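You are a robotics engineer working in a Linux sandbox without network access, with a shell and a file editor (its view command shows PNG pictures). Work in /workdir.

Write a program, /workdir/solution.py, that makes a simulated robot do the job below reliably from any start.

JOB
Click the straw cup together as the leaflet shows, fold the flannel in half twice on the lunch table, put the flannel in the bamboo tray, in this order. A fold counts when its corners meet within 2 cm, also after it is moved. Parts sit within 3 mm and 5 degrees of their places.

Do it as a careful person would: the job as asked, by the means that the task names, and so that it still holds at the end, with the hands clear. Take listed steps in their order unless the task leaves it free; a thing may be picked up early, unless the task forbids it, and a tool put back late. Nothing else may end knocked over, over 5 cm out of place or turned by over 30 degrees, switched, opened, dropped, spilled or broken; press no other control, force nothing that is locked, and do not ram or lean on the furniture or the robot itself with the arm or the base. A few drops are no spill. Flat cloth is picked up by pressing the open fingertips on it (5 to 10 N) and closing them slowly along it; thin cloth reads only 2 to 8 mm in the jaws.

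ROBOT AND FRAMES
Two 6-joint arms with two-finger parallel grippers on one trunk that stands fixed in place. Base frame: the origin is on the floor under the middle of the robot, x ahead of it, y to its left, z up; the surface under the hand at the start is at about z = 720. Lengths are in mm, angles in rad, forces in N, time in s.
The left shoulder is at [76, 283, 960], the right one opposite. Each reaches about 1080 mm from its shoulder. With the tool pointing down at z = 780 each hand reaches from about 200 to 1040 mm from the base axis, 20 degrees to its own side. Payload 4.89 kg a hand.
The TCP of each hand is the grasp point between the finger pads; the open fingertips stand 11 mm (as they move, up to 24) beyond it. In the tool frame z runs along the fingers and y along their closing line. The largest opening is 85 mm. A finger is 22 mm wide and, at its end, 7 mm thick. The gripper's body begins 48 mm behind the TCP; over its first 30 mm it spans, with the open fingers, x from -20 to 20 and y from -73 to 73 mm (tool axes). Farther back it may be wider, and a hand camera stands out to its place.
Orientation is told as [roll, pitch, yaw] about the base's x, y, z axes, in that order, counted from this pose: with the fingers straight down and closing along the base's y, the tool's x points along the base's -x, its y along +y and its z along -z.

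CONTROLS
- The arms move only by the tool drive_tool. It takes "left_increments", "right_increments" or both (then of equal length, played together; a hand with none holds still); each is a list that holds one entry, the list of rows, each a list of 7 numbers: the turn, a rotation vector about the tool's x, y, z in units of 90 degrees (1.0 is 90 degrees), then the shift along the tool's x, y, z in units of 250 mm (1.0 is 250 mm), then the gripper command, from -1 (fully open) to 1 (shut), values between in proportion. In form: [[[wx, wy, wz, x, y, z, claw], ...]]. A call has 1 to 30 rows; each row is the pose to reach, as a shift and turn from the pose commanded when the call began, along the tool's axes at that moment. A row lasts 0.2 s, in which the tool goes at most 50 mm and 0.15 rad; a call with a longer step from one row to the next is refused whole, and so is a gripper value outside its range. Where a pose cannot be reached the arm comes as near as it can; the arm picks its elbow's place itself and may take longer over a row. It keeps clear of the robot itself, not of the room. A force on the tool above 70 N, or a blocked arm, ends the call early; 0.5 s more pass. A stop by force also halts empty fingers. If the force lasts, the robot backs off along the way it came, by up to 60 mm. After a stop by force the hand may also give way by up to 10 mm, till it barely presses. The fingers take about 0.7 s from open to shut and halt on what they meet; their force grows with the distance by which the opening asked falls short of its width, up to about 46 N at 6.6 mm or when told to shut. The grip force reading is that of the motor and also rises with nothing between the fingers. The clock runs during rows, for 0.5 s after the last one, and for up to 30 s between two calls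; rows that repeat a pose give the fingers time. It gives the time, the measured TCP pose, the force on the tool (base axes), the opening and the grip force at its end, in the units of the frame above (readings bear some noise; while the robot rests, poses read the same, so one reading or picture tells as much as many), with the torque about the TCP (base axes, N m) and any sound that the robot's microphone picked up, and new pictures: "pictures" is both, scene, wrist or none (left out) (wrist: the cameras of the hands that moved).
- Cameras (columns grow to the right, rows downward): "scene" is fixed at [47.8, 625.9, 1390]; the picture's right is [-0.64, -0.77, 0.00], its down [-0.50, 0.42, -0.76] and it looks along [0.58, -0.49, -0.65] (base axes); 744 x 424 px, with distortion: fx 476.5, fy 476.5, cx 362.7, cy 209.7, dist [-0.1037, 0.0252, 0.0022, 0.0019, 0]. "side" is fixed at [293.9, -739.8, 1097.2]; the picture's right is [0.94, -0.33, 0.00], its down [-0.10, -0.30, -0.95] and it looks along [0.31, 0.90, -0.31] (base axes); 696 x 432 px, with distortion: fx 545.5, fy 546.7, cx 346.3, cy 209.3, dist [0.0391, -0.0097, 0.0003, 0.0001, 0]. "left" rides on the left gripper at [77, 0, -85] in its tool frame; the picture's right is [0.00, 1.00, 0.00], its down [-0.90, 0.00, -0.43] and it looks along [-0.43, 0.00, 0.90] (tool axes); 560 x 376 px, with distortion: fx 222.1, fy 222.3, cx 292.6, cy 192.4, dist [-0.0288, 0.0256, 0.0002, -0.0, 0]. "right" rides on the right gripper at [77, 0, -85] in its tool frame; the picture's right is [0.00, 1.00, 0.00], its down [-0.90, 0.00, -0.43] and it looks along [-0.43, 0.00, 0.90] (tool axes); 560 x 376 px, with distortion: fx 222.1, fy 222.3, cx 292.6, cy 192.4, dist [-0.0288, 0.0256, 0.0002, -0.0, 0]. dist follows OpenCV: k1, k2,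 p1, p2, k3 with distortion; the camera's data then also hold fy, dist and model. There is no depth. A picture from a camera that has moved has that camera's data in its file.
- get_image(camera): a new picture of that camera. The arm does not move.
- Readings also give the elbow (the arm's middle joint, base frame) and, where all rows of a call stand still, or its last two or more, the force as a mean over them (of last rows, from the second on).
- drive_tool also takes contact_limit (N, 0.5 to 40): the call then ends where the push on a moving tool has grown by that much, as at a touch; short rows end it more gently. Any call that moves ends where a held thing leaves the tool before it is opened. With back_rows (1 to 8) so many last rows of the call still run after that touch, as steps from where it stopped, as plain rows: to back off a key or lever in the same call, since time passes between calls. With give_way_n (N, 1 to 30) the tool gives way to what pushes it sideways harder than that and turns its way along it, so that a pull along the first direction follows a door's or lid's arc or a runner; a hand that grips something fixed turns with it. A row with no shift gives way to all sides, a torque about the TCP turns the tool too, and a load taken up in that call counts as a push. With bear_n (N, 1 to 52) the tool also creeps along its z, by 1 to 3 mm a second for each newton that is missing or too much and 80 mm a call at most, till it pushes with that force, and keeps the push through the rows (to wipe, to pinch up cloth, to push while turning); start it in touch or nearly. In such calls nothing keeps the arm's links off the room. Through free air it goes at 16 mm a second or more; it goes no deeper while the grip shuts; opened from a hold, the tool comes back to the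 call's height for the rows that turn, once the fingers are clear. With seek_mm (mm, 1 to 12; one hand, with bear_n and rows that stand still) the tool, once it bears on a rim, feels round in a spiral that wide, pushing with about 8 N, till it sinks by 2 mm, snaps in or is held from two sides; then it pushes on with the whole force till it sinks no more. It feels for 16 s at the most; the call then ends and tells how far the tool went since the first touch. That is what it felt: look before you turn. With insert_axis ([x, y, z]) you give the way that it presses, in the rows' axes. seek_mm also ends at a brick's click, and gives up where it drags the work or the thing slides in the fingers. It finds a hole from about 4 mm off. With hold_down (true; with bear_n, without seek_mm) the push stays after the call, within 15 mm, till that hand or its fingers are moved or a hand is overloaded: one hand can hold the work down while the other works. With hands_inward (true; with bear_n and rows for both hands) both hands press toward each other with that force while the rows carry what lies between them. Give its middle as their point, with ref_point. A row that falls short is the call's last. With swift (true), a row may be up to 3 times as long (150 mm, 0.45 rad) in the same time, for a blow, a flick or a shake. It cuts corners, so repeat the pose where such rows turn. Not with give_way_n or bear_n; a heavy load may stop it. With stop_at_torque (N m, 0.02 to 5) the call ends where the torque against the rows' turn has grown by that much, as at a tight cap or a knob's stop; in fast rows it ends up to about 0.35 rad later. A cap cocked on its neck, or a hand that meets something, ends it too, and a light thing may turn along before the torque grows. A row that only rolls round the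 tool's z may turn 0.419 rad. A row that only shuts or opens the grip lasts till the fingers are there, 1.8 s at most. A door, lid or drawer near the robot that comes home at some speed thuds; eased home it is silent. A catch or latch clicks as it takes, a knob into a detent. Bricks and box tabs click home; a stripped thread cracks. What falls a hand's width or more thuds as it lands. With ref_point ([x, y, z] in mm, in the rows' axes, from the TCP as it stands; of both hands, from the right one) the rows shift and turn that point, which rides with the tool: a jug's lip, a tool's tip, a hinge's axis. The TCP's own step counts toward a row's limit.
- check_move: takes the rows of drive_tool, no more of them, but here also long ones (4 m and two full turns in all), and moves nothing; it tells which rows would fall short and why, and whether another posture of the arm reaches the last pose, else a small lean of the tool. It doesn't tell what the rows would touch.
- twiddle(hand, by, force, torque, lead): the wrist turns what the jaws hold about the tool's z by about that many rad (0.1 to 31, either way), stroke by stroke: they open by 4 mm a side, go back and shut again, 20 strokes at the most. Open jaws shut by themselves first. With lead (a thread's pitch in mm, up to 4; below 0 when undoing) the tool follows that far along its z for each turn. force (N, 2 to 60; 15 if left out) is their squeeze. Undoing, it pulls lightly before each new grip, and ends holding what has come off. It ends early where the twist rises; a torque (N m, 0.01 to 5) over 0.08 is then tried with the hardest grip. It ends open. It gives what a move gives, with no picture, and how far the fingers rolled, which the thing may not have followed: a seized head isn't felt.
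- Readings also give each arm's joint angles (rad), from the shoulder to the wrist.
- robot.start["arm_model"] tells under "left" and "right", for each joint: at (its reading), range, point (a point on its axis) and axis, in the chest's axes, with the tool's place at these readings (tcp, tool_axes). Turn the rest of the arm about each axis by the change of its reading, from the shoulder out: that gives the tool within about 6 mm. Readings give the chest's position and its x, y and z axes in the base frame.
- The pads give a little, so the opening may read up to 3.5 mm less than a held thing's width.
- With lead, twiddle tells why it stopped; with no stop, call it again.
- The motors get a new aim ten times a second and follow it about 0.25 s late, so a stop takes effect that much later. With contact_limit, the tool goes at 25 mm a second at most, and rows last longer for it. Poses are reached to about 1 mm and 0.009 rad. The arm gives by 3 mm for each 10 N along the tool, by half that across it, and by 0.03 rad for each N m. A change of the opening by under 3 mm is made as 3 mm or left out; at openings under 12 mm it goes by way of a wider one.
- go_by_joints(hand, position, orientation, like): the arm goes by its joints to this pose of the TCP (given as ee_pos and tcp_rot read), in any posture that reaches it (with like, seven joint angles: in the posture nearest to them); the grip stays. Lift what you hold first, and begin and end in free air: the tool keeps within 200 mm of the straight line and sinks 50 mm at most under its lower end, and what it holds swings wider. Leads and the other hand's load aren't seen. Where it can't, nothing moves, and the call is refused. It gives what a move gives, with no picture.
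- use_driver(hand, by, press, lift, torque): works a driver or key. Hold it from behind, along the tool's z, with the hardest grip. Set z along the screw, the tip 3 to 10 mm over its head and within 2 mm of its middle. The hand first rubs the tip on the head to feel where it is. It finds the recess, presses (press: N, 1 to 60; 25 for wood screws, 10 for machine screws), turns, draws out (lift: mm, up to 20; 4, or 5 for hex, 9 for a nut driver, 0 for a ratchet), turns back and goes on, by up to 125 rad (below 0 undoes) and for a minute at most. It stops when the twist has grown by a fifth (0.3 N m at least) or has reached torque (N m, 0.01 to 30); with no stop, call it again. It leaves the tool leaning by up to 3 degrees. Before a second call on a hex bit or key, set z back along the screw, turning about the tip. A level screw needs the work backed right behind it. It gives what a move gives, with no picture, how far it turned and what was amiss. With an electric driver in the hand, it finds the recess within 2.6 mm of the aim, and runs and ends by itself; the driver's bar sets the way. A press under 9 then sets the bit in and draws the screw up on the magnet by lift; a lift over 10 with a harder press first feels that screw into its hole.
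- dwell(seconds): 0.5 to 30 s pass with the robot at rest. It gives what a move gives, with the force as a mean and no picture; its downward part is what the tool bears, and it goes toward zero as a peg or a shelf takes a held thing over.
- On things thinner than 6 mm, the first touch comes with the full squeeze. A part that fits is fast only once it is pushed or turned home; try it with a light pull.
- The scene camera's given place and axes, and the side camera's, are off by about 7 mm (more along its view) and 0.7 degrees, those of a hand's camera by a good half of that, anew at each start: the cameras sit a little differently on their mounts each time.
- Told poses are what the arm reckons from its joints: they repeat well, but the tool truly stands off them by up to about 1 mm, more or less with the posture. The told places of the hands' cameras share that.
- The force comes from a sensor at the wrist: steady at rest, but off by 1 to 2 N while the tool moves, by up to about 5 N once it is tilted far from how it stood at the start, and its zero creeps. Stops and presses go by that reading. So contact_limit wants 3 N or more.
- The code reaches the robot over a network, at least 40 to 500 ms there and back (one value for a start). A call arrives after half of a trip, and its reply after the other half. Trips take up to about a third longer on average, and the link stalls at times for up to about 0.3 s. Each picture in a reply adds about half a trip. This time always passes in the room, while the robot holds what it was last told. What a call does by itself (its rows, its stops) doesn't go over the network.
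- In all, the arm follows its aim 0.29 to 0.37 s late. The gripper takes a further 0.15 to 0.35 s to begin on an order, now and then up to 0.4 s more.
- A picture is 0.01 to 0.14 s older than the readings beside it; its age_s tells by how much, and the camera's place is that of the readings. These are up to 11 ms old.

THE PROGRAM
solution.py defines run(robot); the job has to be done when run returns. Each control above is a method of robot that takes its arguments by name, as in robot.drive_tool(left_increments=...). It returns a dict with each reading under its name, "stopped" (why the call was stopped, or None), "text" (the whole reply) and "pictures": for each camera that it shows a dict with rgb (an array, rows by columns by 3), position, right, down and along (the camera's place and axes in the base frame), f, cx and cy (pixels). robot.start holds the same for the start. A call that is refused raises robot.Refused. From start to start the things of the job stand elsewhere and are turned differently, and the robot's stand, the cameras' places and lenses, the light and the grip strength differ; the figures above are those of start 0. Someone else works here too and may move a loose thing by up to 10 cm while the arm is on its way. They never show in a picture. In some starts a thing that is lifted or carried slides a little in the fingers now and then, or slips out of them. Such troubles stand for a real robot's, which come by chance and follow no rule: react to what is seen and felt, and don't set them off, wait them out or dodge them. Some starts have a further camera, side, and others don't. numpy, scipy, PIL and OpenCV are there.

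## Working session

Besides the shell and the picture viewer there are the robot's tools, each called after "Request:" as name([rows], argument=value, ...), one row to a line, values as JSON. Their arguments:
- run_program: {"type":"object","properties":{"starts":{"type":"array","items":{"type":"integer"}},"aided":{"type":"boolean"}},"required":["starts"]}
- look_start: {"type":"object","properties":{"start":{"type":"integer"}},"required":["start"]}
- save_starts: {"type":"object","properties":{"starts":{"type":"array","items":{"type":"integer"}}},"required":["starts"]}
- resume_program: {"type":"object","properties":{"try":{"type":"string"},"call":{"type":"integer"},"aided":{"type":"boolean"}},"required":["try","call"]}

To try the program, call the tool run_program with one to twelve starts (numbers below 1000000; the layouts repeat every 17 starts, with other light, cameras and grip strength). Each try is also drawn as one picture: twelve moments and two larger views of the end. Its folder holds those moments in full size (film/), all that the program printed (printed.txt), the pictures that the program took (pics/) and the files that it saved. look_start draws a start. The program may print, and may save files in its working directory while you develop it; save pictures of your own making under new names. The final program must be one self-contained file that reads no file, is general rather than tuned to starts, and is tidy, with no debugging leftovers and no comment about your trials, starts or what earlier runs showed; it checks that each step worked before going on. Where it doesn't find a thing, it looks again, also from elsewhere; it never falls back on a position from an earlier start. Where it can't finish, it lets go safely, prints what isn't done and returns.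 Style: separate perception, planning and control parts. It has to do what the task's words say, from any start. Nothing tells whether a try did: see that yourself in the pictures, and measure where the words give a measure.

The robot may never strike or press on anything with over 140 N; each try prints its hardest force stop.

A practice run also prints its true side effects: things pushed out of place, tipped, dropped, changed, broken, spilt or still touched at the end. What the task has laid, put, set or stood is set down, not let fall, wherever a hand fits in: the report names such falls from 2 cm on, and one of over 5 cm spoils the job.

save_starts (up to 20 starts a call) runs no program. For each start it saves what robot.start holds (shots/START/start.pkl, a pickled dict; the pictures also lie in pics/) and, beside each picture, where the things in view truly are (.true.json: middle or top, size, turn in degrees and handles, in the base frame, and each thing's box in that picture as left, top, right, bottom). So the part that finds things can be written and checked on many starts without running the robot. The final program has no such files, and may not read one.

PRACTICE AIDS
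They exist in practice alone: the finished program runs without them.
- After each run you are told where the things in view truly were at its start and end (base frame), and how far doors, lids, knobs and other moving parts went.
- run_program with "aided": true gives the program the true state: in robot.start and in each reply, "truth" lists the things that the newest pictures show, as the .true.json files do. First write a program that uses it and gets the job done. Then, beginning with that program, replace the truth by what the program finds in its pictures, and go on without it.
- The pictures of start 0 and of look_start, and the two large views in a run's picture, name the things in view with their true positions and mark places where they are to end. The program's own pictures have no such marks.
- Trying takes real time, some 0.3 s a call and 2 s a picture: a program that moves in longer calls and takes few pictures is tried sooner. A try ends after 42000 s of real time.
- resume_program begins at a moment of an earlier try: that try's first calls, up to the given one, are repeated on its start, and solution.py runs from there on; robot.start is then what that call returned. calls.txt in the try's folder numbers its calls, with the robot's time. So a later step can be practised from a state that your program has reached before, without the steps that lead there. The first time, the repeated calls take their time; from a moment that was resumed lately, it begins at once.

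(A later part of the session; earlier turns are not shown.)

Request:
run_program(starts=[0,2,3,5,6,7,8,10,12,13,15,16], aided=true)

```text
start 0: the program ran to its end; ended at 168 s after 46 calls; force stops 0; side effects: none; picture: runs/006_start0/film.png
truly, at the start (base frame, mm): two-handled cup holder middle [649.0, -45.0, 756.0], turned -11.0 degrees; white cup liner middle [646.0, -169.0, 773.0], turned -93.0 degrees; purple name band middle [639.0, -264.0, 735.0], turned -93.0 degrees; blue straw middle [644.0, -342.0, 790.0], turned -93.0 degrees; yellow cup lid middle [556.0, -168.0, 742.0], turned -93.0 degrees; pink mouthpiece middle [548.0, -252.0, 743.0], turned -93.0 degrees; green straw cover middle [549.0, -322.0, 762.0], turned -93.0 degrees; flannel middle [595.0, 195.0, 738.0], its own corners [[499.0, 207.0, 723.0], [582.0, 133.0, 723.0], [771.0, 226.0, 723.0], [561.0, 301.0, 725.0]], 38% lying open; lunch table top [750.0, 100.0, 720.0], turned 180.0 degrees; cloth tray top [519.0, 421.0, 725.0], turned -70.0 degrees; bamboo tray middle [519.0, 421.0, 729.0], turned -70.0 degrees; cup parts board middle [598.0, -245.0, 742.0], turned -93.0 degrees; straw cup leaflet middle [914.0, 163.0, 853.0], turned -75.0 degrees
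truly, at the end (base frame, mm): two-handled cup holder middle [444.0, -270.0, 756.0], turned -89.0 degrees; white cup liner middle [646.0, -169.0, 773.0], turned -93.0 degrees; purple name band middle [639.0, -264.0, 735.0], turned -93.0 degrees; blue straw middle [644.0, -342.0, 790.0], turned -93.0 degrees; yellow cup lid middle [556.0, -168.0, 742.0], turned -93.0 degrees; pink mouthpiece middle [548.0, -252.0, 743.0], turned -93.0 degrees; green straw cover middle [549.0, -322.0, 762.0], turned -93.0 degrees; flannel middle [467.0, 442.0, 749.0], its own corners [[575.0, 354.0, 731.0], [474.0, 365.0, 753.0], [426.0, 556.0, 727.0], [482.0, 415.0, 727.0]], 28% lying open; lunch table top [750.0, 100.0, 720.0], turned 180.0 degrees; cloth tray top [519.0, 421.0, 725.0], turned -70.0 degrees; bamboo tray middle [519.0, 421.0, 729.0], turned -70.0 degrees; cup parts board middle [598.0, -245.0, 742.0], turned -93.0 degrees; straw cup leaflet middle [914.0, 163.0, 853.0], turned -75.0 degrees

start 2: the program ran to its end; ended at 145 s after 44 calls; force stops 0; side effects: none; picture: runs/006_start2/film.png
truly, at the start (base frame, mm): two-handled cup holder middle [623.0, -55.0, 756.0], turned -2.0 degrees; white cup liner middle [590.0, -217.0, 773.0], turned -90.0 degrees; purple name band middle [587.0, -313.0, 735.0], turned -90.0 degrees; blue straw middle [595.0, -390.0, 790.0], turned -90.0 degrees; yellow cup lid middle [500.0, -220.0, 742.0], turned -90.0 degrees; pink mouthpiece middle [495.0, -305.0, 743.0], turned -90.0 degrees; green straw cover middle [500.0, -375.0, 762.0], turned -90.0 degrees; flannel middle [545.0, 143.0, 740.0], its own corners [[450.0, 157.0, 723.0], [532.0, 83.0, 723.0], [719.0, 177.0, 723.0], [507.0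, 241.0, 757.0]], 35% lying open; lunch table top [700.0, 50.0, 720.0], turned -180.0 degrees; cloth tray top [563.0, 322.0, 725.0], turned -93.0 degrees; straw cup leaflet middle [868.0, 147.0, 853.0], turned -104.0 degrees; bamboo tray middle [563.0, 322.0, 729.0], turned -93.0 degrees; cup parts board middle [545.0, -295.0, 742.0], turned -90.0 degrees
truly, at the end (base frame, mm): two-handled cup holder middle [394.0, -321.0, 756.0], turned -89.0 degrees; white cup liner middle [590.0, -217.0, 773.0], turned -90.0 degrees; purple name band middle [587.0, -313.0, 735.0], turned -90.0 degrees; blue straw middle [595.0, -390.0, 790.0], turned -90.0 degrees; yellow cup lid middle [500.0, -220.0, 742.0], turned -90.0 degrees; pink mouthpiece middle [495.0, -305.0, 743.0], turned -90.0 degrees; green straw cover middle [500.0, -375.0, 762.0], turned -90.0 degrees; flannel middle [569.0, 311.0, 743.0], its own corners [[499.0, 229.0, 728.0], [487.0, 346.0, 745.0], [476.0, 394.0, 732.0], [519.0, 308.0, 730.0]], 31% lying open; lunch table top [700.0, 50.0, 720.0], turned -180.0 degrees; cloth tray top [563.0, 322.0, 725.0], turned -93.0 degrees; bamboo tray middle [563.0, 322.0, 729.0], turned -93.0 degrees; cup parts board middle [545.0, -295.0, 742.0], turned -90.0 degrees; straw cup leaflet middle [868.0, 147.0, 853.0], turned -104.0 degrees

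start 3: the program ran to its end; ended at 142 s after 46 calls; force stops 0; side effects: none; picture: runs/006_start3/film.png
truly, at the start (base frame, mm): two-handled cup holder middle [764.0, -62.0, 756.0], turned -139.0 degrees; white cup liner middle [761.0, -222.0, 773.0], turned -95.0 degrees; purple name band middle [750.0, -317.0, 735.0], turned -95.0 degrees; blue straw middle [752.0, -395.0, 790.0], turned -95.0 degrees; yellow cup lid middle [671.0, -218.0, 742.0], turned -95.0 degrees; pink mouthpiece middle [659.0, -302.0, 743.0], turned -95.0 degrees; green straw cover middle [658.0, -372.0, 762.0], turned -95.0 degrees; flannel middle [695.0, 145.0, 738.0], its own corners [[599.0, 157.0, 723.0], [682.0, 83.0, 723.0], [871.0, 176.0, 723.0], [661.0, 251.0, 725.0]], 38% lying open; lunch table top [850.0, 50.0, 720.0], turned 180.0 degrees; cloth tray top [612.0, 354.0, 725.0], turned -65.0 degrees; cup parts board middle [710.0, -296.0, 742.0], turned -95.0 degrees; bamboo tray middle [612.0, 354.0, 729.0], turned -65.0 degrees
truly, at the end (base frame, mm): two-handled cup holder middle [545.0, -320.0, 756.0], turned -90.0 degrees; white cup liner middle [761.0, -222.0, 773.0], turned -95.0 degrees; purple name band middle [750.0, -317.0, 735.0], turned -95.0 degrees; blue straw middle [752.0, -395.0, 790.0], turned -95.0 degrees; yellow cup lid middle [671.0, -218.0, 742.0], turned -95.0 degrees; pink mouthpiece middle [659.0, -302.0, 743.0], turned -95.0 degrees; green straw cover middle [658.0, -372.0, 762.0], turned -95.0 degrees; flannel middle [593.0, 358.0, 742.0], its own corners [[659.0, 242.0, 741.0], [477.0, 317.0, 740.0], [528.0, 449.0, 758.0], [708.0, 271.0, 753.0]], 38% lying open; lunch table top [850.0, 50.0, 720.0],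 turned 180.0 degrees; cloth tray top [612.0, 354.0, 725.0], turned -65.0 degrees; bamboo tray middle [612.0, 354.0, 729.0], turned -65.0 degrees; cup parts board middle [710.0, -296.0, 742.0], turned -95.0 degrees

start 5: the program ran to its end; ended at 127 s after 44 calls; force stops 0; side effects: none; picture: runs/006_start5/film.png
truly, at the start (base frame, mm): two-handled cup holder middle [703.0, -32.0, 756.0], turned 85.0 degrees; white cup liner middle [746.0, -168.0, 773.0], turned -94.0 degrees; purple name band middle [736.0, -263.0, 735.0], turned -94.0 degrees; blue straw middle [739.0, -341.0, 790.0], turned -94.0 degrees; yellow cup lid middle [656.0, -165.0, 742.0], turned -94.0 degrees; pink mouthpiece middle [645.0, -249.0, 743.0], turned -94.0 degrees; green straw cover middle [645.0, -319.0, 762.0], turned -94.0 degrees; flannel middle [696.0, 194.0, 739.0], its own corners [[600.0, 207.0, 723.0], [682.0, 133.0, 723.0], [871.0, 224.0, 723.0], [663.0, 288.0, 757.0]], 36% lying open; lunch table top [850.0, 100.0, 720.0], turned 180.0 degrees; cloth tray top [705.0, 381.0, 725.0], turned -86.0 degrees; bamboo tray middle [705.0, 381.0, 729.0], turned -86.0 degrees; cup parts board middle [696.0, -243.0, 742.0], turned -94.0 degrees
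truly, at the end (base frame, mm): two-handled cup holder middle [545.0, -271.0, 756.0], turned 90.0 degrees; white cup liner middle [746.0, -168.0, 773.0], turned -94.0 degrees; purple name band middle [736.0, -263.0, 735.0], turned -94.0 degrees; blue straw middle [739.0, -341.0, 790.0], turned -94.0 degrees; yellow cup lid middle [656.0, -165.0, 742.0], turned -94.0 degrees; pink mouthpiece middle [645.0, -249.0, 743.0], turned -94.0 degrees; green straw cover middle [645.0, -319.0, 762.0], turned -94.0 degrees; flannel middle [693.0, 385.0, 737.0], its own corners [[623.0, 371.0, 728.0], [630.0, 455.0, 747.0], [613.0, 469.0, 728.0], [639.0, 422.0, 728.0]], 32% lying open; lunch table top [850.0, 100.0, 720.0], turned 180.0 degrees; cloth tray top [704.0, 381.0, 725.0], turned -86.0 degrees; bamboo tray middle [704.0, 381.0, 729.0], turned -86.0 degrees; cup parts board middle [696.0, -243.0, 742.0], turned -94.0 degrees; straw cup leaflet middle [1005.0, 68.0, 853.0], turned -102.0 degrees

start 6: the program ran to its end; ended at 88 s after 25 calls; force stops 0; side effects: none; picture: runs/006_start6/film.png
truly, at the start (base frame, mm): two-handled cup holder middle [713.0, -18.0, 756.0], turned 83.0 degrees; white cup liner middle [745.0, -167.0, 773.0], turned -84.0 degrees; purple name band middle [751.0, -263.0, 735.0], turned -84.0 degrees; blue straw middle [767.0, -339.0, 790.0], turned -84.0 degrees; yellow cup lid middle [656.0, -179.0, 742.0], turned -84.0 degrees; pink mouthpiece middle [577.0, -191.0, 728.0], turned -60.0 degrees; green straw cover middle [671.0, -333.0, 762.0], turned -84.0 degrees; flannel middle [695.0, 195.0, 738.0], its own corners [[599.0, 207.0, 723.0], [682.0, 133.0, 723.0], [871.0, 226.0, 723.0], [665.0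, 300.0, 724.0]], 37% lying open; lunch table top [850.0, 100.0, 720.0], turned -180.0 degrees; cloth tray top [651.0, 407.0, 725.0], turned -83.0 degrees; bamboo tray middle [651.0, 407.0, 729.0], turned -83.0 degrees; cup parts board middle [708.0, -249.0, 742.0], turned -84.0 degrees
truly, at the end (base frame, mm): two-handled cup holder middle [544.0, -270.0, 756.0], turned 90.0 degrees; white cup liner middle [745.0, -167.0, 773.0], turned -84.0 degrees; purple name band middle [751.0, -263.0, 735.0], turned -84.0 degrees; blue straw middle [767.0, -339.0, 790.0], turned -84.0 degrees; yellow cup lid middle [656.0, -179.0, 742.0], turned -84.0 degrees; pink mouthpiece middle [577.0, -191.0, 728.0], turned -60.0 degrees; green straw cover middle [671.0, -333.0, 762.0], turned -84.0 degrees; flannel middle [676.0, 62.0, 725.0], its own corners [[586.0, 203.0, 723.0], [622.0, -87.0, 723.0], [769.0, -77.0, 723.0], [805.0, 208.0, 728.0]], 80% lying open; lunch table top [850.0, 100.0, 720.0], turned -180.0 degrees; cloth tray top [651.0, 407.0, 725.0], turned -83.0 degrees; cup parts board middle [708.0, -249.0, 742.0], turned -84.0 degrees; bamboo tray middle [651.0, 407.0, 729.0], turned -83.0 degrees; straw cup leaflet middle [1029.0, 121.0, 853.0], turned -104.0 degrees

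start 7: the program ran to its end; ended at 160 s after 45 calls; force stops 0; side effects: none; picture: runs/006_start7/film.png
truly, at the start (base frame, mm): two-handled cup holder middle [690.0, -163.0, 756.0], turned 174.0 degrees; white cup liner middle [690.0, -317.0, 773.0], turned -90.0 degrees; purple name band middle [731.0, -418.0, 734.0], turned -90.0 degrees; blue straw middle [695.0, -490.0, 790.0], turned -90.0 degrees; yellow cup lid middle [600.0, -320.0, 742.0], turned -90.0 degrees; pink mouthpiece middle [755.0, -325.0, 728.0], turned -67.0 degrees; green straw cover middle [600.0, -475.0, 762.0], turned -90.0 degrees; flannel middle [646.0, 38.0, 741.0], its own corners [[523.0, 43.0, 729.0], [632.0, -13.0, 723.0], [795.0, 11.0, 724.0], [627.0, 156.0, 728.0]], 34% lying open; lunch table top [800.0, -50.0, 720.0], turned 180.0 degrees; cloth tray top [647.0, 211.0, 725.0], turned -79.0 degrees; bamboo tray middle [647.0, 211.0, 729.0], turned -79.0 degrees; cup parts board middle [645.0, -395.0, 742.0], turned -90.0 degrees
truly, at the end (base frame, mm): two-handled cup holder middle [495.0, -419.0, 756.0], turned 90.0 degrees; white cup liner middle [690.0, -317.0, 773.0], turned -90.0 degrees; purple name band middle [731.0, -418.0, 734.0], turned -90.0 degrees; blue straw middle [695.0, -490.0, 790.0], turned -90.0 degrees; yellow cup lid middle [600.0, -320.0, 742.0], turned -90.0 degrees; pink mouthpiece middle [755.0, -325.0, 728.0], turned -67.0 degrees; green straw cover middle [600.0, -475.0, 762.0], turned -90.0 degrees; flannel middle [643.0, 206.0, 739.0], its own corners [[600.0, 129.0, 728.0], [606.0, 120.0, 730.0], [568.0, 117.0, 729.0], [554.0, 215.0, 731.0]], 30% lying open; lunch table top [800.0, -50.0, 720.0],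 turned 180.0 degrees; cloth tray top [647.0, 211.0, 725.0], turned -79.0 degrees; bamboo tray middle [647.0, 211.0, 729.0], turned -79.0 degrees; cup parts board middle [645.0, -395.0, 742.0], turned -90.0 degrees; straw cup leaflet middle [975.0, -120.0, 853.0], turned -103.0 degrees

start 8: the program ran to its end; ended at 139 s after 46 calls; force stops 0; side effects: none; picture: runs/006_start8/film.png
truly, at the start (base frame, mm): two-handled cup holder middle [749.0, 29.0, 756.0], turned -30.0 degrees; white cup liner middle [738.0, -119.0, 773.0], turned -91.0 degrees; purple name band middle [734.0, -215.0, 735.0], turned -91.0 degrees; blue straw middle [742.0, -292.0, 790.0], turned -91.0 degrees; yellow cup lid middle [648.0, -121.0, 742.0], turned -91.0 degrees; pink mouthpiece middle [642.0, -206.0, 743.0], turned -91.0 degrees; green straw cover middle [647.0, -276.0, 762.0], turned -91.0 degrees; flannel middle [696.0, 244.0, 739.0], its own corners [[599.0, 256.0, 723.0], [682.0, 183.0, 723.0], [871.0, 275.0, 723.0], [661.0, 351.0, 725.0]], 38% lying open; lunch table top [850.0, 150.0, 720.0], turned 180.0 degrees; cloth tray top [711.0, 452.0, 725.0], turned -101.0 degrees; cup parts board middle [693.0, -196.0, 742.0], turned -91.0 degrees; bamboo tray middle [711.0, 452.0, 729.0], turned -101.0 degrees
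truly, at the end (base frame, mm): two-handled cup holder middle [545.0, -219.0, 756.0], turned -90.0 degrees; white cup liner middle [738.0, -119.0, 773.0], turned -91.0 degrees; purple name band middle [734.0, -215.0, 735.0], turned -91.0 degrees; blue straw middle [742.0, -292.0, 790.0], turned -91.0 degrees; yellow cup lid middle [648.0, -121.0, 742.0], turned -91.0 degrees; pink mouthpiece middle [642.0, -206.0, 743.0], turned -91.0 degrees; green straw cover middle [647.0, -276.0, 762.0], turned -91.0 degrees; flannel middle [698.0, 470.0, 738.0], its own corners [[654.0, 525.0, 728.0], [657.0, 544.0, 750.0], [639.0, 575.0, 743.0], [636.0, 540.0, 728.0]], 31% lying open; lunch table top [850.0, 150.0, 720.0], turned 180.0 degrees; cloth tray top [711.0, 452.0, 725.0], turned -101.0 degrees; bamboo tray middle [711.0, 452.0, 729.0], turned -101.0 degrees; cup parts board middle [693.0, -196.0, 742.0], turned -91.0 degrees; straw cup leaflet middle [1020.0, 261.0, 853.0], turned -108.0 degrees

start 10: the program ran to its end; ended at 146 s after 44 calls; force stops 0; side effects: none; picture: runs/006_start10/film.png
truly, at the start (base frame, mm): two-handled cup holder middle [752.0, -77.0, 756.0], turned -5.0 degrees; white cup liner middle [800.0, -220.0, 769.0], turned 107.0 degrees; purple name band middle [737.0, -313.0, 735.0], turned -90.0 degrees; blue straw middle [745.0, -390.0, 790.0], turned -90.0 degrees; yellow cup lid middle [650.0, -220.0, 742.0], turned -90.0 degrees; pink mouthpiece middle [645.0, -305.0, 743.0], turned -90.0 degrees; green straw cover middle [650.0, -375.0, 762.0], turned -90.0 degrees; flannel middle [695.0, 145.0, 739.0], its own corners [[599.0, 156.0, 723.0], [682.0, 83.0, 723.0], [870.0, 173.0, 723.0], [658.0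, 243.0, 744.0]], 37% lying open; lunch table top [850.0, 50.0, 720.0], turned 180.0 degrees; cloth tray top [637.0, 355.0, 725.0], turned -103.0 degrees; cup parts board middle [695.0, -295.0, 742.0], turned -90.0 degrees; bamboo tray middle [637.0, 355.0, 729.0], turned -103.0 degrees
truly, at the end (base frame, mm): two-handled cup holder middle [545.0, -320.0, 756.0], turned -90.0 degrees; white cup liner middle [800.0, -220.0, 769.0], turned 107.0 degrees; purple name band middle [737.0, -313.0, 735.0], turned -90.0 degrees; blue straw middle [745.0, -390.0, 790.0], turned -90.0 degrees; yellow cup lid middle [650.0, -220.0, 742.0], turned -90.0 degrees; pink mouthpiece middle [645.0, -305.0, 743.0], turned -90.0 degrees; green straw cover middle [650.0, -375.0, 762.0], turned -90.0 degrees; flannel middle [637.0, 348.0, 743.0], its own corners [[580.0, 300.0, 728.0], [568.0, 413.0, 733.0], [566.0, 453.0, 729.0], [634.0, 252.0, 741.0]], 32% lying open; lunch table top [850.0, 50.0, 720.0], turned 180.0 degrees; cloth tray top [637.0, 355.0, 725.0], turned -103.0 degrees; bamboo tray middle [637.0, 355.0, 729.0], turned -103.0 degrees; cup parts board middle [695.0, -295.0, 742.0], turned -90.0 degrees; straw cup leaflet middle [1033.0, 112.0, 853.0], turned -80.0 degrees

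start 12: the program ran to its end; ended at 163 s after 47 calls; force stops 1, the hardest at 78 N; side effects: none; picture: runs/006_start12/film.png
truly, at the start (base frame, mm): two-handled cup holder middle [682.0, 9.0, 756.0], turned -168.0 degrees; white cup liner middle [690.0, -117.0, 773.0], turned -90.0 degrees; purple name band middle [687.0, -213.0, 735.0], turned -90.0 degrees; blue straw middle [695.0, -290.0, 790.0], turned -90.0 degrees; yellow cup lid middle [600.0, -120.0, 742.0], turned -90.0 degrees; pink mouthpiece middle [595.0, -205.0, 743.0], turned -90.0 degrees; green straw cover middle [600.0, -275.0, 762.0], turned -90.0 degrees; flannel middle [645.0, 245.0, 740.0], its own corners [[550.0, 258.0, 723.0], [632.0, 183.0, 723.0], [820.0, 278.0, 723.0], [613.0, 352.0, 741.0]], 37% lying open; lunch table top [800.0, 150.0, 720.0], turned 180.0 degrees; cloth tray top [576.0, 444.0, 725.0], turned -111.0 degrees; bamboo tray middle [576.0, 444.0, 729.0], turned -111.0 degrees; cup parts board middle [645.0, -195.0, 742.0], turned -90.0 degrees; straw cup leaflet middle [982.0, 232.0, 853.0], turned -81.0 degrees
truly, at the end (base frame, mm): two-handled cup holder middle [539.0, -5.0, 756.0], turned -65.0 degrees; white cup liner middle [690.0, -117.0, 773.0], turned -90.0 degrees; purple name band middle [687.0, -213.0, 735.0], turned -90.0 degrees; blue straw middle [695.0, -290.0, 790.0], turned -90.0 degrees; yellow cup lid middle [600.0, -120.0, 742.0], turned -90.0 degrees; pink mouthpiece middle [595.0, -205.0, 743.0], turned -90.0 degrees; green straw cover middle [600.0, -275.0, 762.0], turned -90.0 degrees; flannel middle [583.0, 413.0, 743.0], its own corners [[594.0, 383.0, 734.0], [584.0, 393.0, 727.0], [682.0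, 386.0, 764.0], [528.0, 450.0, 727.0]], 26% lying open; lunch table top [800.0, 150.0, 720.0], turned 180.0 degrees; cloth tray top [576.0, 444.0, 725.0], turned -111.0 degrees; bamboo tray middle [576.0, 444.0, 729.0], turned -111.0 degrees; cup parts board middle [645.0, -195.0, 742.0], turned -90.0 degrees; straw cup leaflet middle [982.0, 232.0, 853.0], turned -81.0 degrees

start 13: the program ran to its end; ended at 152 s after 45 calls; force stops 0; side effects: none; picture: runs/006_start13/film.png
truly, at the start (base frame, mm): two-handled cup holder middle [603.0, -72.0, 756.0], turned 84.0 degrees; white cup liner middle [640.0, -217.0, 773.0], turned -90.0 degrees; purple name band middle [637.0, -313.0, 735.0], turned -90.0 degrees; blue straw middle [645.0, -390.0, 790.0], turned -90.0 degrees; yellow cup lid middle [550.0, -220.0, 742.0], turned -90.0 degrees; pink mouthpiece middle [545.0, -305.0, 743.0], turned -90.0 degrees; green straw cover middle [550.0, -375.0, 762.0], turned -90.0 degrees; flannel middle [595.0, 145.0, 738.0], its own corners [[499.0, 157.0, 723.0], [582.0, 83.0, 723.0], [771.0, 176.0, 723.0], [561.0, 251.0, 725.0]], 38% lying open; lunch table top [750.0, 50.0, 720.0], turned 180.0 degrees; cloth tray top [535.0, 386.0, 725.0], turned -96.0 degrees; bamboo tray middle [535.0, 386.0, 729.0], turned -96.0 degrees; cup parts board middle [595.0, -295.0, 742.0], turned -90.0 degrees; straw cup leaflet middle [922.0, -15.0, 853.0], turned -89.0 degrees
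truly, at the end (base frame, mm): two-handled cup holder middle [445.0, -319.0, 756.0], turned 90.0 degrees; white cup liner middle [640.0, -217.0, 773.0], turned -90.0 degrees; purple name band middle [637.0, -313.0, 735.0], turned -90.0 degrees; blue straw middle [645.0, -390.0, 790.0], turned -90.0 degrees; yellow cup lid middle [550.0, -220.0, 742.0], turned -90.0 degrees; pink mouthpiece middle [545.0, -305.0, 743.0], turned -90.0 degrees; green straw cover middle [550.0, -375.0, 762.0], turned -90.0 degrees; flannel middle [510.0, 365.0, 741.0], its own corners [[497.0, 305.0, 730.0], [412.0, 315.0, 741.0], [451.0, 299.0, 746.0], [447.0, 371.0, 732.0]], 27% lying open; lunch table top [750.0, 50.0, 720.0], turned 180.0 degrees; cloth tray top [535.0, 386.0, 725.0], turned -96.0 degrees; bamboo tray middle [535.0, 386.0, 729.0], turned -96.0 degrees; cup parts board middle [595.0, -295.0, 742.0], turned -90.0 degrees

start 15: the program ran to its end; ended at 135 s after 46 calls; force stops 0; side effects: none; picture: runs/006_start15/film.png
truly, at the start (base frame, mm): two-handled cup holder middle [709.0, -54.0, 756.0], turned 176.0 degrees; white cup liner middle [690.0, -167.0, 773.0], turned -90.0 degrees; purple name band middle [687.0, -263.0, 735.0], turned -90.0 degrees; blue straw middle [695.0, -340.0, 790.0], turned -90.0 degrees; yellow cup lid middle [600.0, -170.0, 742.0], turned -90.0 degrees; pink mouthpiece middle [595.0, -255.0, 743.0], turned -90.0 degrees; green straw cover middle [600.0, -325.0, 762.0], turned -90.0 degrees; flannel middle [645.0, 195.0, 739.0], its own corners [[550.0, 207.0, 723.0], [632.0, 133.0, 723.0], [819.0, 223.0, 723.0], [607.0, 297.0, 740.0]], 36% lying open; lunch table top [800.0, 100.0, 720.0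], turned 180.0 degrees; cloth tray top [599.0, 415.0, 725.0], turned -111.0 degrees; cup parts board middle [645.0, -245.0, 742.0], turned -90.0 degrees; bamboo tray middle [599.0, 415.0, 729.0], turned -111.0 degrees; straw cup leaflet middle [974.0, 219.0, 853.0], turned -77.0 degrees
truly, at the end (base frame, mm): two-handled cup holder middle [495.0, -271.0, 756.0], turned 91.0 degrees; white cup liner middle [690.0, -167.0, 773.0], turned -90.0 degrees; purple name band middle [687.0, -263.0, 735.0], turned -90.0 degrees; blue straw middle [695.0, -340.0, 790.0], turned -90.0 degrees; yellow cup lid middle [600.0, -170.0, 742.0], turned -90.0 degrees; pink mouthpiece middle [595.0, -255.0, 743.0], turned -90.0 degrees; green straw cover middle [600.0, -325.0, 762.0], turned -90.0 degrees; flannel middle [645.0, 423.0, 751.0], its own corners [[565.0, 421.0, 728.0], [619.0, 349.0, 728.0], [755.0, 445.0, 729.0], [691.0, 481.0, 736.0]], 23% lying open; lunch table top [800.0, 100.0, 720.0], turned 180.0 degrees; cloth tray top [599.0, 415.0, 725.0], turned -111.0 degrees; bamboo tray middle [599.0, 415.0, 729.0], turned -111.0 degrees; cup parts board middle [645.0, -245.0, 742.0], turned -90.0 degrees; straw cup leaflet middle [974.0, 219.0, 853.0], turned -77.0 degrees

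start 16: the program ran to its end; ended at 134 s after 44 calls; force stops 0; side effects: none; picture: runs/006_start16/film.png
truly, at the start (base frame, mm): two-handled cup holder middle [776.0, -101.0, 756.0], turned -129.0 degrees; white cup liner middle [755.0, -272.0, 773.0], turned -96.0 degrees; purple name band middle [742.0, -367.0, 735.0], turned -96.0 degrees; blue straw middle [742.0, -445.0, 790.0], turned -96.0 degrees; yellow cup lid middle [665.0, -265.0, 742.0], turned -96.0 degrees; pink mouthpiece middle [651.0, -349.0, 743.0], turned -96.0 degrees; green straw cover middle [649.0, -419.0, 762.0], turned -96.0 degrees; flannel middle [695.0, 95.0, 738.0], its own corners [[599.0, 107.0, 723.0], [682.0, 33.0, 723.0], [871.0, 126.0, 723.0], [661.0, 201.0, 725.0]], 38% lying open; lunch table top [850.0, 0.0, 720.0], turned 180.0 degrees; cloth tray top [654.0, 338.0, 725.0], turned -57.0 degrees; bamboo tray middle [654.0, 338.0, 729.0], turned -57.0 degrees
truly, at the end (base frame, mm): two-handled cup holder middle [545.0, -371.0, 756.0], turned -89.0 degrees; white cup liner middle [755.0, -272.0, 773.0], turned -96.0 degrees; purple name band middle [742.0, -367.0, 735.0], turned -96.0 degrees; blue straw middle [742.0, -445.0, 790.0], turned -96.0 degrees; yellow cup lid middle [665.0, -265.0, 742.0], turned -96.0 degrees; pink mouthpiece middle [651.0, -349.0, 743.0], turned -96.0 degrees; green straw cover middle [649.0, -419.0, 762.0], turned -96.0 degrees; flannel middle [654.0, 324.0, 743.0], its own corners [[631.0, 423.0, 728.0], [600.0, 419.0, 728.0], [647.0, 349.0, 738.0], [731.0, 355.0, 752.0]], 27% lying open; lunch table top [850.0, 0.0, 720.0], turned 180.0 degrees; cloth tray top [654.0, 338.0, 725.0], turned -57.0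 degrees; bamboo tray middle [654.0, 338.0, 729.0], turned -57.0 degrees; cup parts board middle [702.0, -345.0, 742.0], turned -96.0 degrees
```

```bash
cd /workdir; for d in runs/006*; do echo "$d: $(grep -E '^(HEAP|PINCH|SIDES|FOLD|VARI|TRAY)' $d/log.txt | sed -E 's/ [0-9]+\.[0-9]{6,}$//' | tr '\n' ';') reach:$(grep -c -E 'reach|clear' $d/log.txt)"; done
```

```text
runs/006_start0: HEAP 0;PINCH 70 70 7 4 0.0 0 [11.7] [734.6];PINCH 60 70 9 4 0 0 [3.6] [723.1];PINCH 60 70 9 4 0 0 [4.5] [721.7];SIDES [292. 293. 214. 278.];PINCH 60 70 9 4 0 0 [4.8, 3.9] [721.5 721.8];FOLD1 0 [(-5, -19), (-134, 69)];VARIANT 0;PINCH 70 78 10 4 1 0 [7.5] [726.7];FOLD2 0 [[-14.0, 48.0], [-6.0, -115.0], [84.0, 1.0], [-64.0, 67.0]];PINCH 80 65 10 4 1 10 [21.3] [736.6];TRAY [[86.0, -68.0], [-15.0, -58.0], [-63.0, 134.0], [-7.0, -8.0]] [-52.  21.]; reach:0
runs/006_start10: HEAP 1;PINCH 60 70 9 4 1 0 [4.1] [721.9];PINCH 60 70 9 4 1 0 [4.3] [721.7];SIDES [293. 274. 259. 290.];PINCH 60 70 9 4 1 0 [4.9, 4.1] [721.8 722. ];FOLD1 1 [(16, 5), (43, -6)];VARIANT 1;PINCH 80 62 10 4 1 6 [10.4] [723.2];FOLD2 1 [[12.0, 20.0], [12.0, -35.0], [-22.0, -9.0], [-2.0, 24.0]];PINCH 80 65 10 4 1 0 [10.7] [738.1];TRAY [[-7.0, -54.0], [-19.0, 58.0], [-21.0, 98.0], [47.0, -102.0]] [ 0. -7.]; reach:0
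runs/006_start12: HEAP 0;PINCH 70 70 7 4 0.0 0 [10.4] [734.3];PINCH 60 70 9 4 0 0 [3.7] [722.5];PINCH 60 70 9 4 0 0 [5.9] [721.8];SIDES [293. 246. 262. 290.];PINCH 60 70 9 4 0 0 [4.4, 4.1] [721.6 722.4];FOLD1 0 [(-75, -9), (-88, -8)];VARIANT 2;PINCH 80 80 10 4 0.0 0 [10.4] [725.1];FOLD2 2 [[-36.0, -1.0], [-28.0, -73.0], [78.0, 9.0], [-14.0, 66.0]];PINCH 80 65 10 4 1 10 [9.6] [730.6];TRAY [[-3.0, -20.0], [-13.0, -10.0], [85.0, -17.0], [-69.0, 47.0]] [  7. -31.]; reach:0
runs/006_start13: HEAP 1;PINCH 60 70 9 4 0 0 [3.9] [721.6];PINCH 60 70 9 4 0 0 [6.9] [720.5];SIDES [220. 290. 212. 290.];PINCH 60 70 9 4 0 0 [6.9, 3.6] [721.1 721.3];FOLD1 0 [(18, -9), (34, 2)];VARIANT 2;PINCH 80 80 10 4 0.0 0 [8.4] [723.9];FOLD2 2 [[48.0, 10.0], [-14.0, -14.0], [-2.0, -24.0], [-32.0, 29.0]];PINCH 80 65 10 4 1 0 [14.1] [731.6];TRAY [[45.0, -18.0], [-40.0, -8.0], [-1.0, -24.0], [-5.0, 48.0]] [-25. -21.]; reach:0
runs/006_start15: HEAP 0;PINCH 70 70 7 4 0.0 0 [9.2] [733.9];PINCH 60 70 9 4 1 0 [4.0] [722.];PINCH 60 70 9 4 1 0 [4.8] [721.8];SIDES [215. 287. 214. 286.];PINCH 60 70 9 4 1 0 [4.8, 4.0] [721.4 721.5];FOLD1 1 [(-68, -25), (-61, -3)];VARIANT 0;PINCH 70 78 10 4 1 0 [10.4] [725.6];FOLD2 0 [[-57.0, 52.0], [31.0, -89.0], [39.0, -13.0], [-13.0, 51.0]];PINCH 80 65 10 4 1 10 [22.0] [742.9];TRAY [[-92.0, -3.0], [-38.0, -75.0], [98.0, 21.0], [34.0, 57.0]] [46.  8.]; reach:0
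runs/006_start16: HEAP 1;PINCH 60 70 9 4 1 0 [4.0] [721.4];PINCH 60 70 9 4 1 0 [4.8] [721.4];SIDES [221. 289. 211. 286.];PINCH 60 70 9 4 1 0 [4.8, 4.0] [721.7 721.5];FOLD1 1 [(-70, -35), (-43, 19)];VARIANT 0;PINCH 70 78 10 4 1 0 [0.0] [717.4];FOLD2 0 [[-49.0, 144.0], [-8.0, -144.0], [33.0, -120.0], [23.0, 120.0]];PINCH 80 65 10 4 1 0 [11.5] [727.8];TRAY [[-21.0, 36.0], [-52.0, 32.0], [-5.0, -38.0], [79.0, -32.0]] [  0. -14.]; reach:0
runs/006_start2: HEAP 1;PINCH 60 70 9 4 0 0 [4.1] [721.8];PINCH 60 70 9 4 0 0 [4.8] [721.3];SIDES [293. 294. 283. 289.];PINCH 60 70 9 4 0 0 [4.8, 4.1] [721.1 721.4];FOLD1 0 [(13, 2), (25, -5)];VARIANT 0;PINCH 70 78 10 4 1 0 [8.8] [725.6];FOLD2 0 [[8.0, 34.0], [16.0, -48.0], [-22.0, -22.0], [-2.0, 36.0]];PINCH 80 65 10 4 1 0 [7.7] [737.4];TRAY [[4.0, -90.0], [-8.0, 27.0], [-19.0, 75.0], [24.0, -11.0]] [  6. -11.]; reach:0
runs/006_start3: HEAP 0;PINCH 70 70 7 4 0.0 0 [11.6] [734.7];PINCH 60 70 9 4 1 0 [3.6] [722.];PINCH 60 70 9 4 1 0 [4.8] [721.3];SIDES [293. 291. 247. 264.];PINCH 60 70 9 4 1 0 [4.8, 4.1] [721.5 722. ];FOLD1 1 [(34, -18), (-115, 44)];VARIANT 1;PINCH 80 62 10 4 1 6 [11.2] [727.8];FOLD2 1 [[6.0, 40.0], [-38.0, -77.0], [66.0, 14.0], [-33.0, 23.0]];PINCH 80 65 10 4 1 10 [15.6] [748.9];TRAY [[66.0, -78.0], [-116.0, -3.0], [-65.0, 129.0], [115.0, -49.0]] [-19.   4.]; reach:0
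runs/006_start5: HEAP 1;PINCH 60 70 9 4 1 0 [4.0] [721.7];PINCH 60 70 9 4 1 0 [4.7] [721.7];SIDES [293. 293. 278. 290.];PINCH 60 70 9 4 1 0 [4.3, 4.3] [721.9 721.9];FOLD1 1 [(8, 2), (28, 2)];VARIANT 1;PINCH 80 62 10 4 1 6 [8.1] [722.2];FOLD2 1 [[2.0, -12.0], [14.0, -2.0], [-11.0, 24.0], [-6.0, -10.0]];PINCH 80 65 10 4 1 0 [8.7] [731.4];TRAY [[-3.0, -58.0], [4.0, 26.0], [-13.0, 40.0], [13.0, -7.0]] [-12.   4.]; reach:0
runs/006_start6: HEAP 0;PINCH 70 70 7 4 0.0 0 [11.5] [733.2];PINCH 60 70 9 4 0 0 [4.7] [723.];PINCH 60 70 9 4 0 0 [6.1] [721.2];SIDES [219. 292. 147. 287.]; reach:0
runs/006_start7: HEAP 1;PINCH 60 70 9 4 0 0 [2.7] [725.3];PINCH 60 70 9 4 0 0 [4.9] [720.9];SIDES [294. 286. 275. 286.];PINCH 60 70 9 4 0 0 [4.9, 4.2] [720.6 721.7];FOLD1 0 [(16, 6), (36, 5)];VARIANT 2;PINCH 80 80 10 4 0.0 0 [9.1] [724.9];FOLD2 2 [[11.0, -4.0], [14.0, -12.0], [-20.0, -4.0], [-5.0, 19.0]];PINCH 80 65 10 4 1 0 [8.7] [730.8];TRAY [[18.0, -16.0], [24.0, -25.0], [-14.0, -28.0], [-28.0, 70.0]] [-4. -5.]; reach:0
runs/006_start8: HEAP 0;PINCH 70 70 7 4 0.0 0 [12.5] [734.];PINCH 60 70 9 4 1 0 [4.2] [720.3];PINCH 60 70 9 4 1 0 [4.9] [721.6];SIDES [292. 288. 281. 288.];PINCH 60 70 9 4 1 0 [4.9, 4.6] [721.3 719.8];FOLD1 1 [(15, 0), (35, 5)];VARIANT 1;PINCH 80 62 10 4 1 6 [8.4] [721.9];FOLD2 1 [[6.0, -10.0], [15.0, -5.0], [-12.0, 25.0], [-9.0, -10.0]];PINCH 80 65 10 4 1 10 [11.8] [728.1];TRAY [[8.0, -21.0], [10.0, -2.0], [-8.0, 29.0], [-10.0, -6.0]] [-13.  18.]; reach:0
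```

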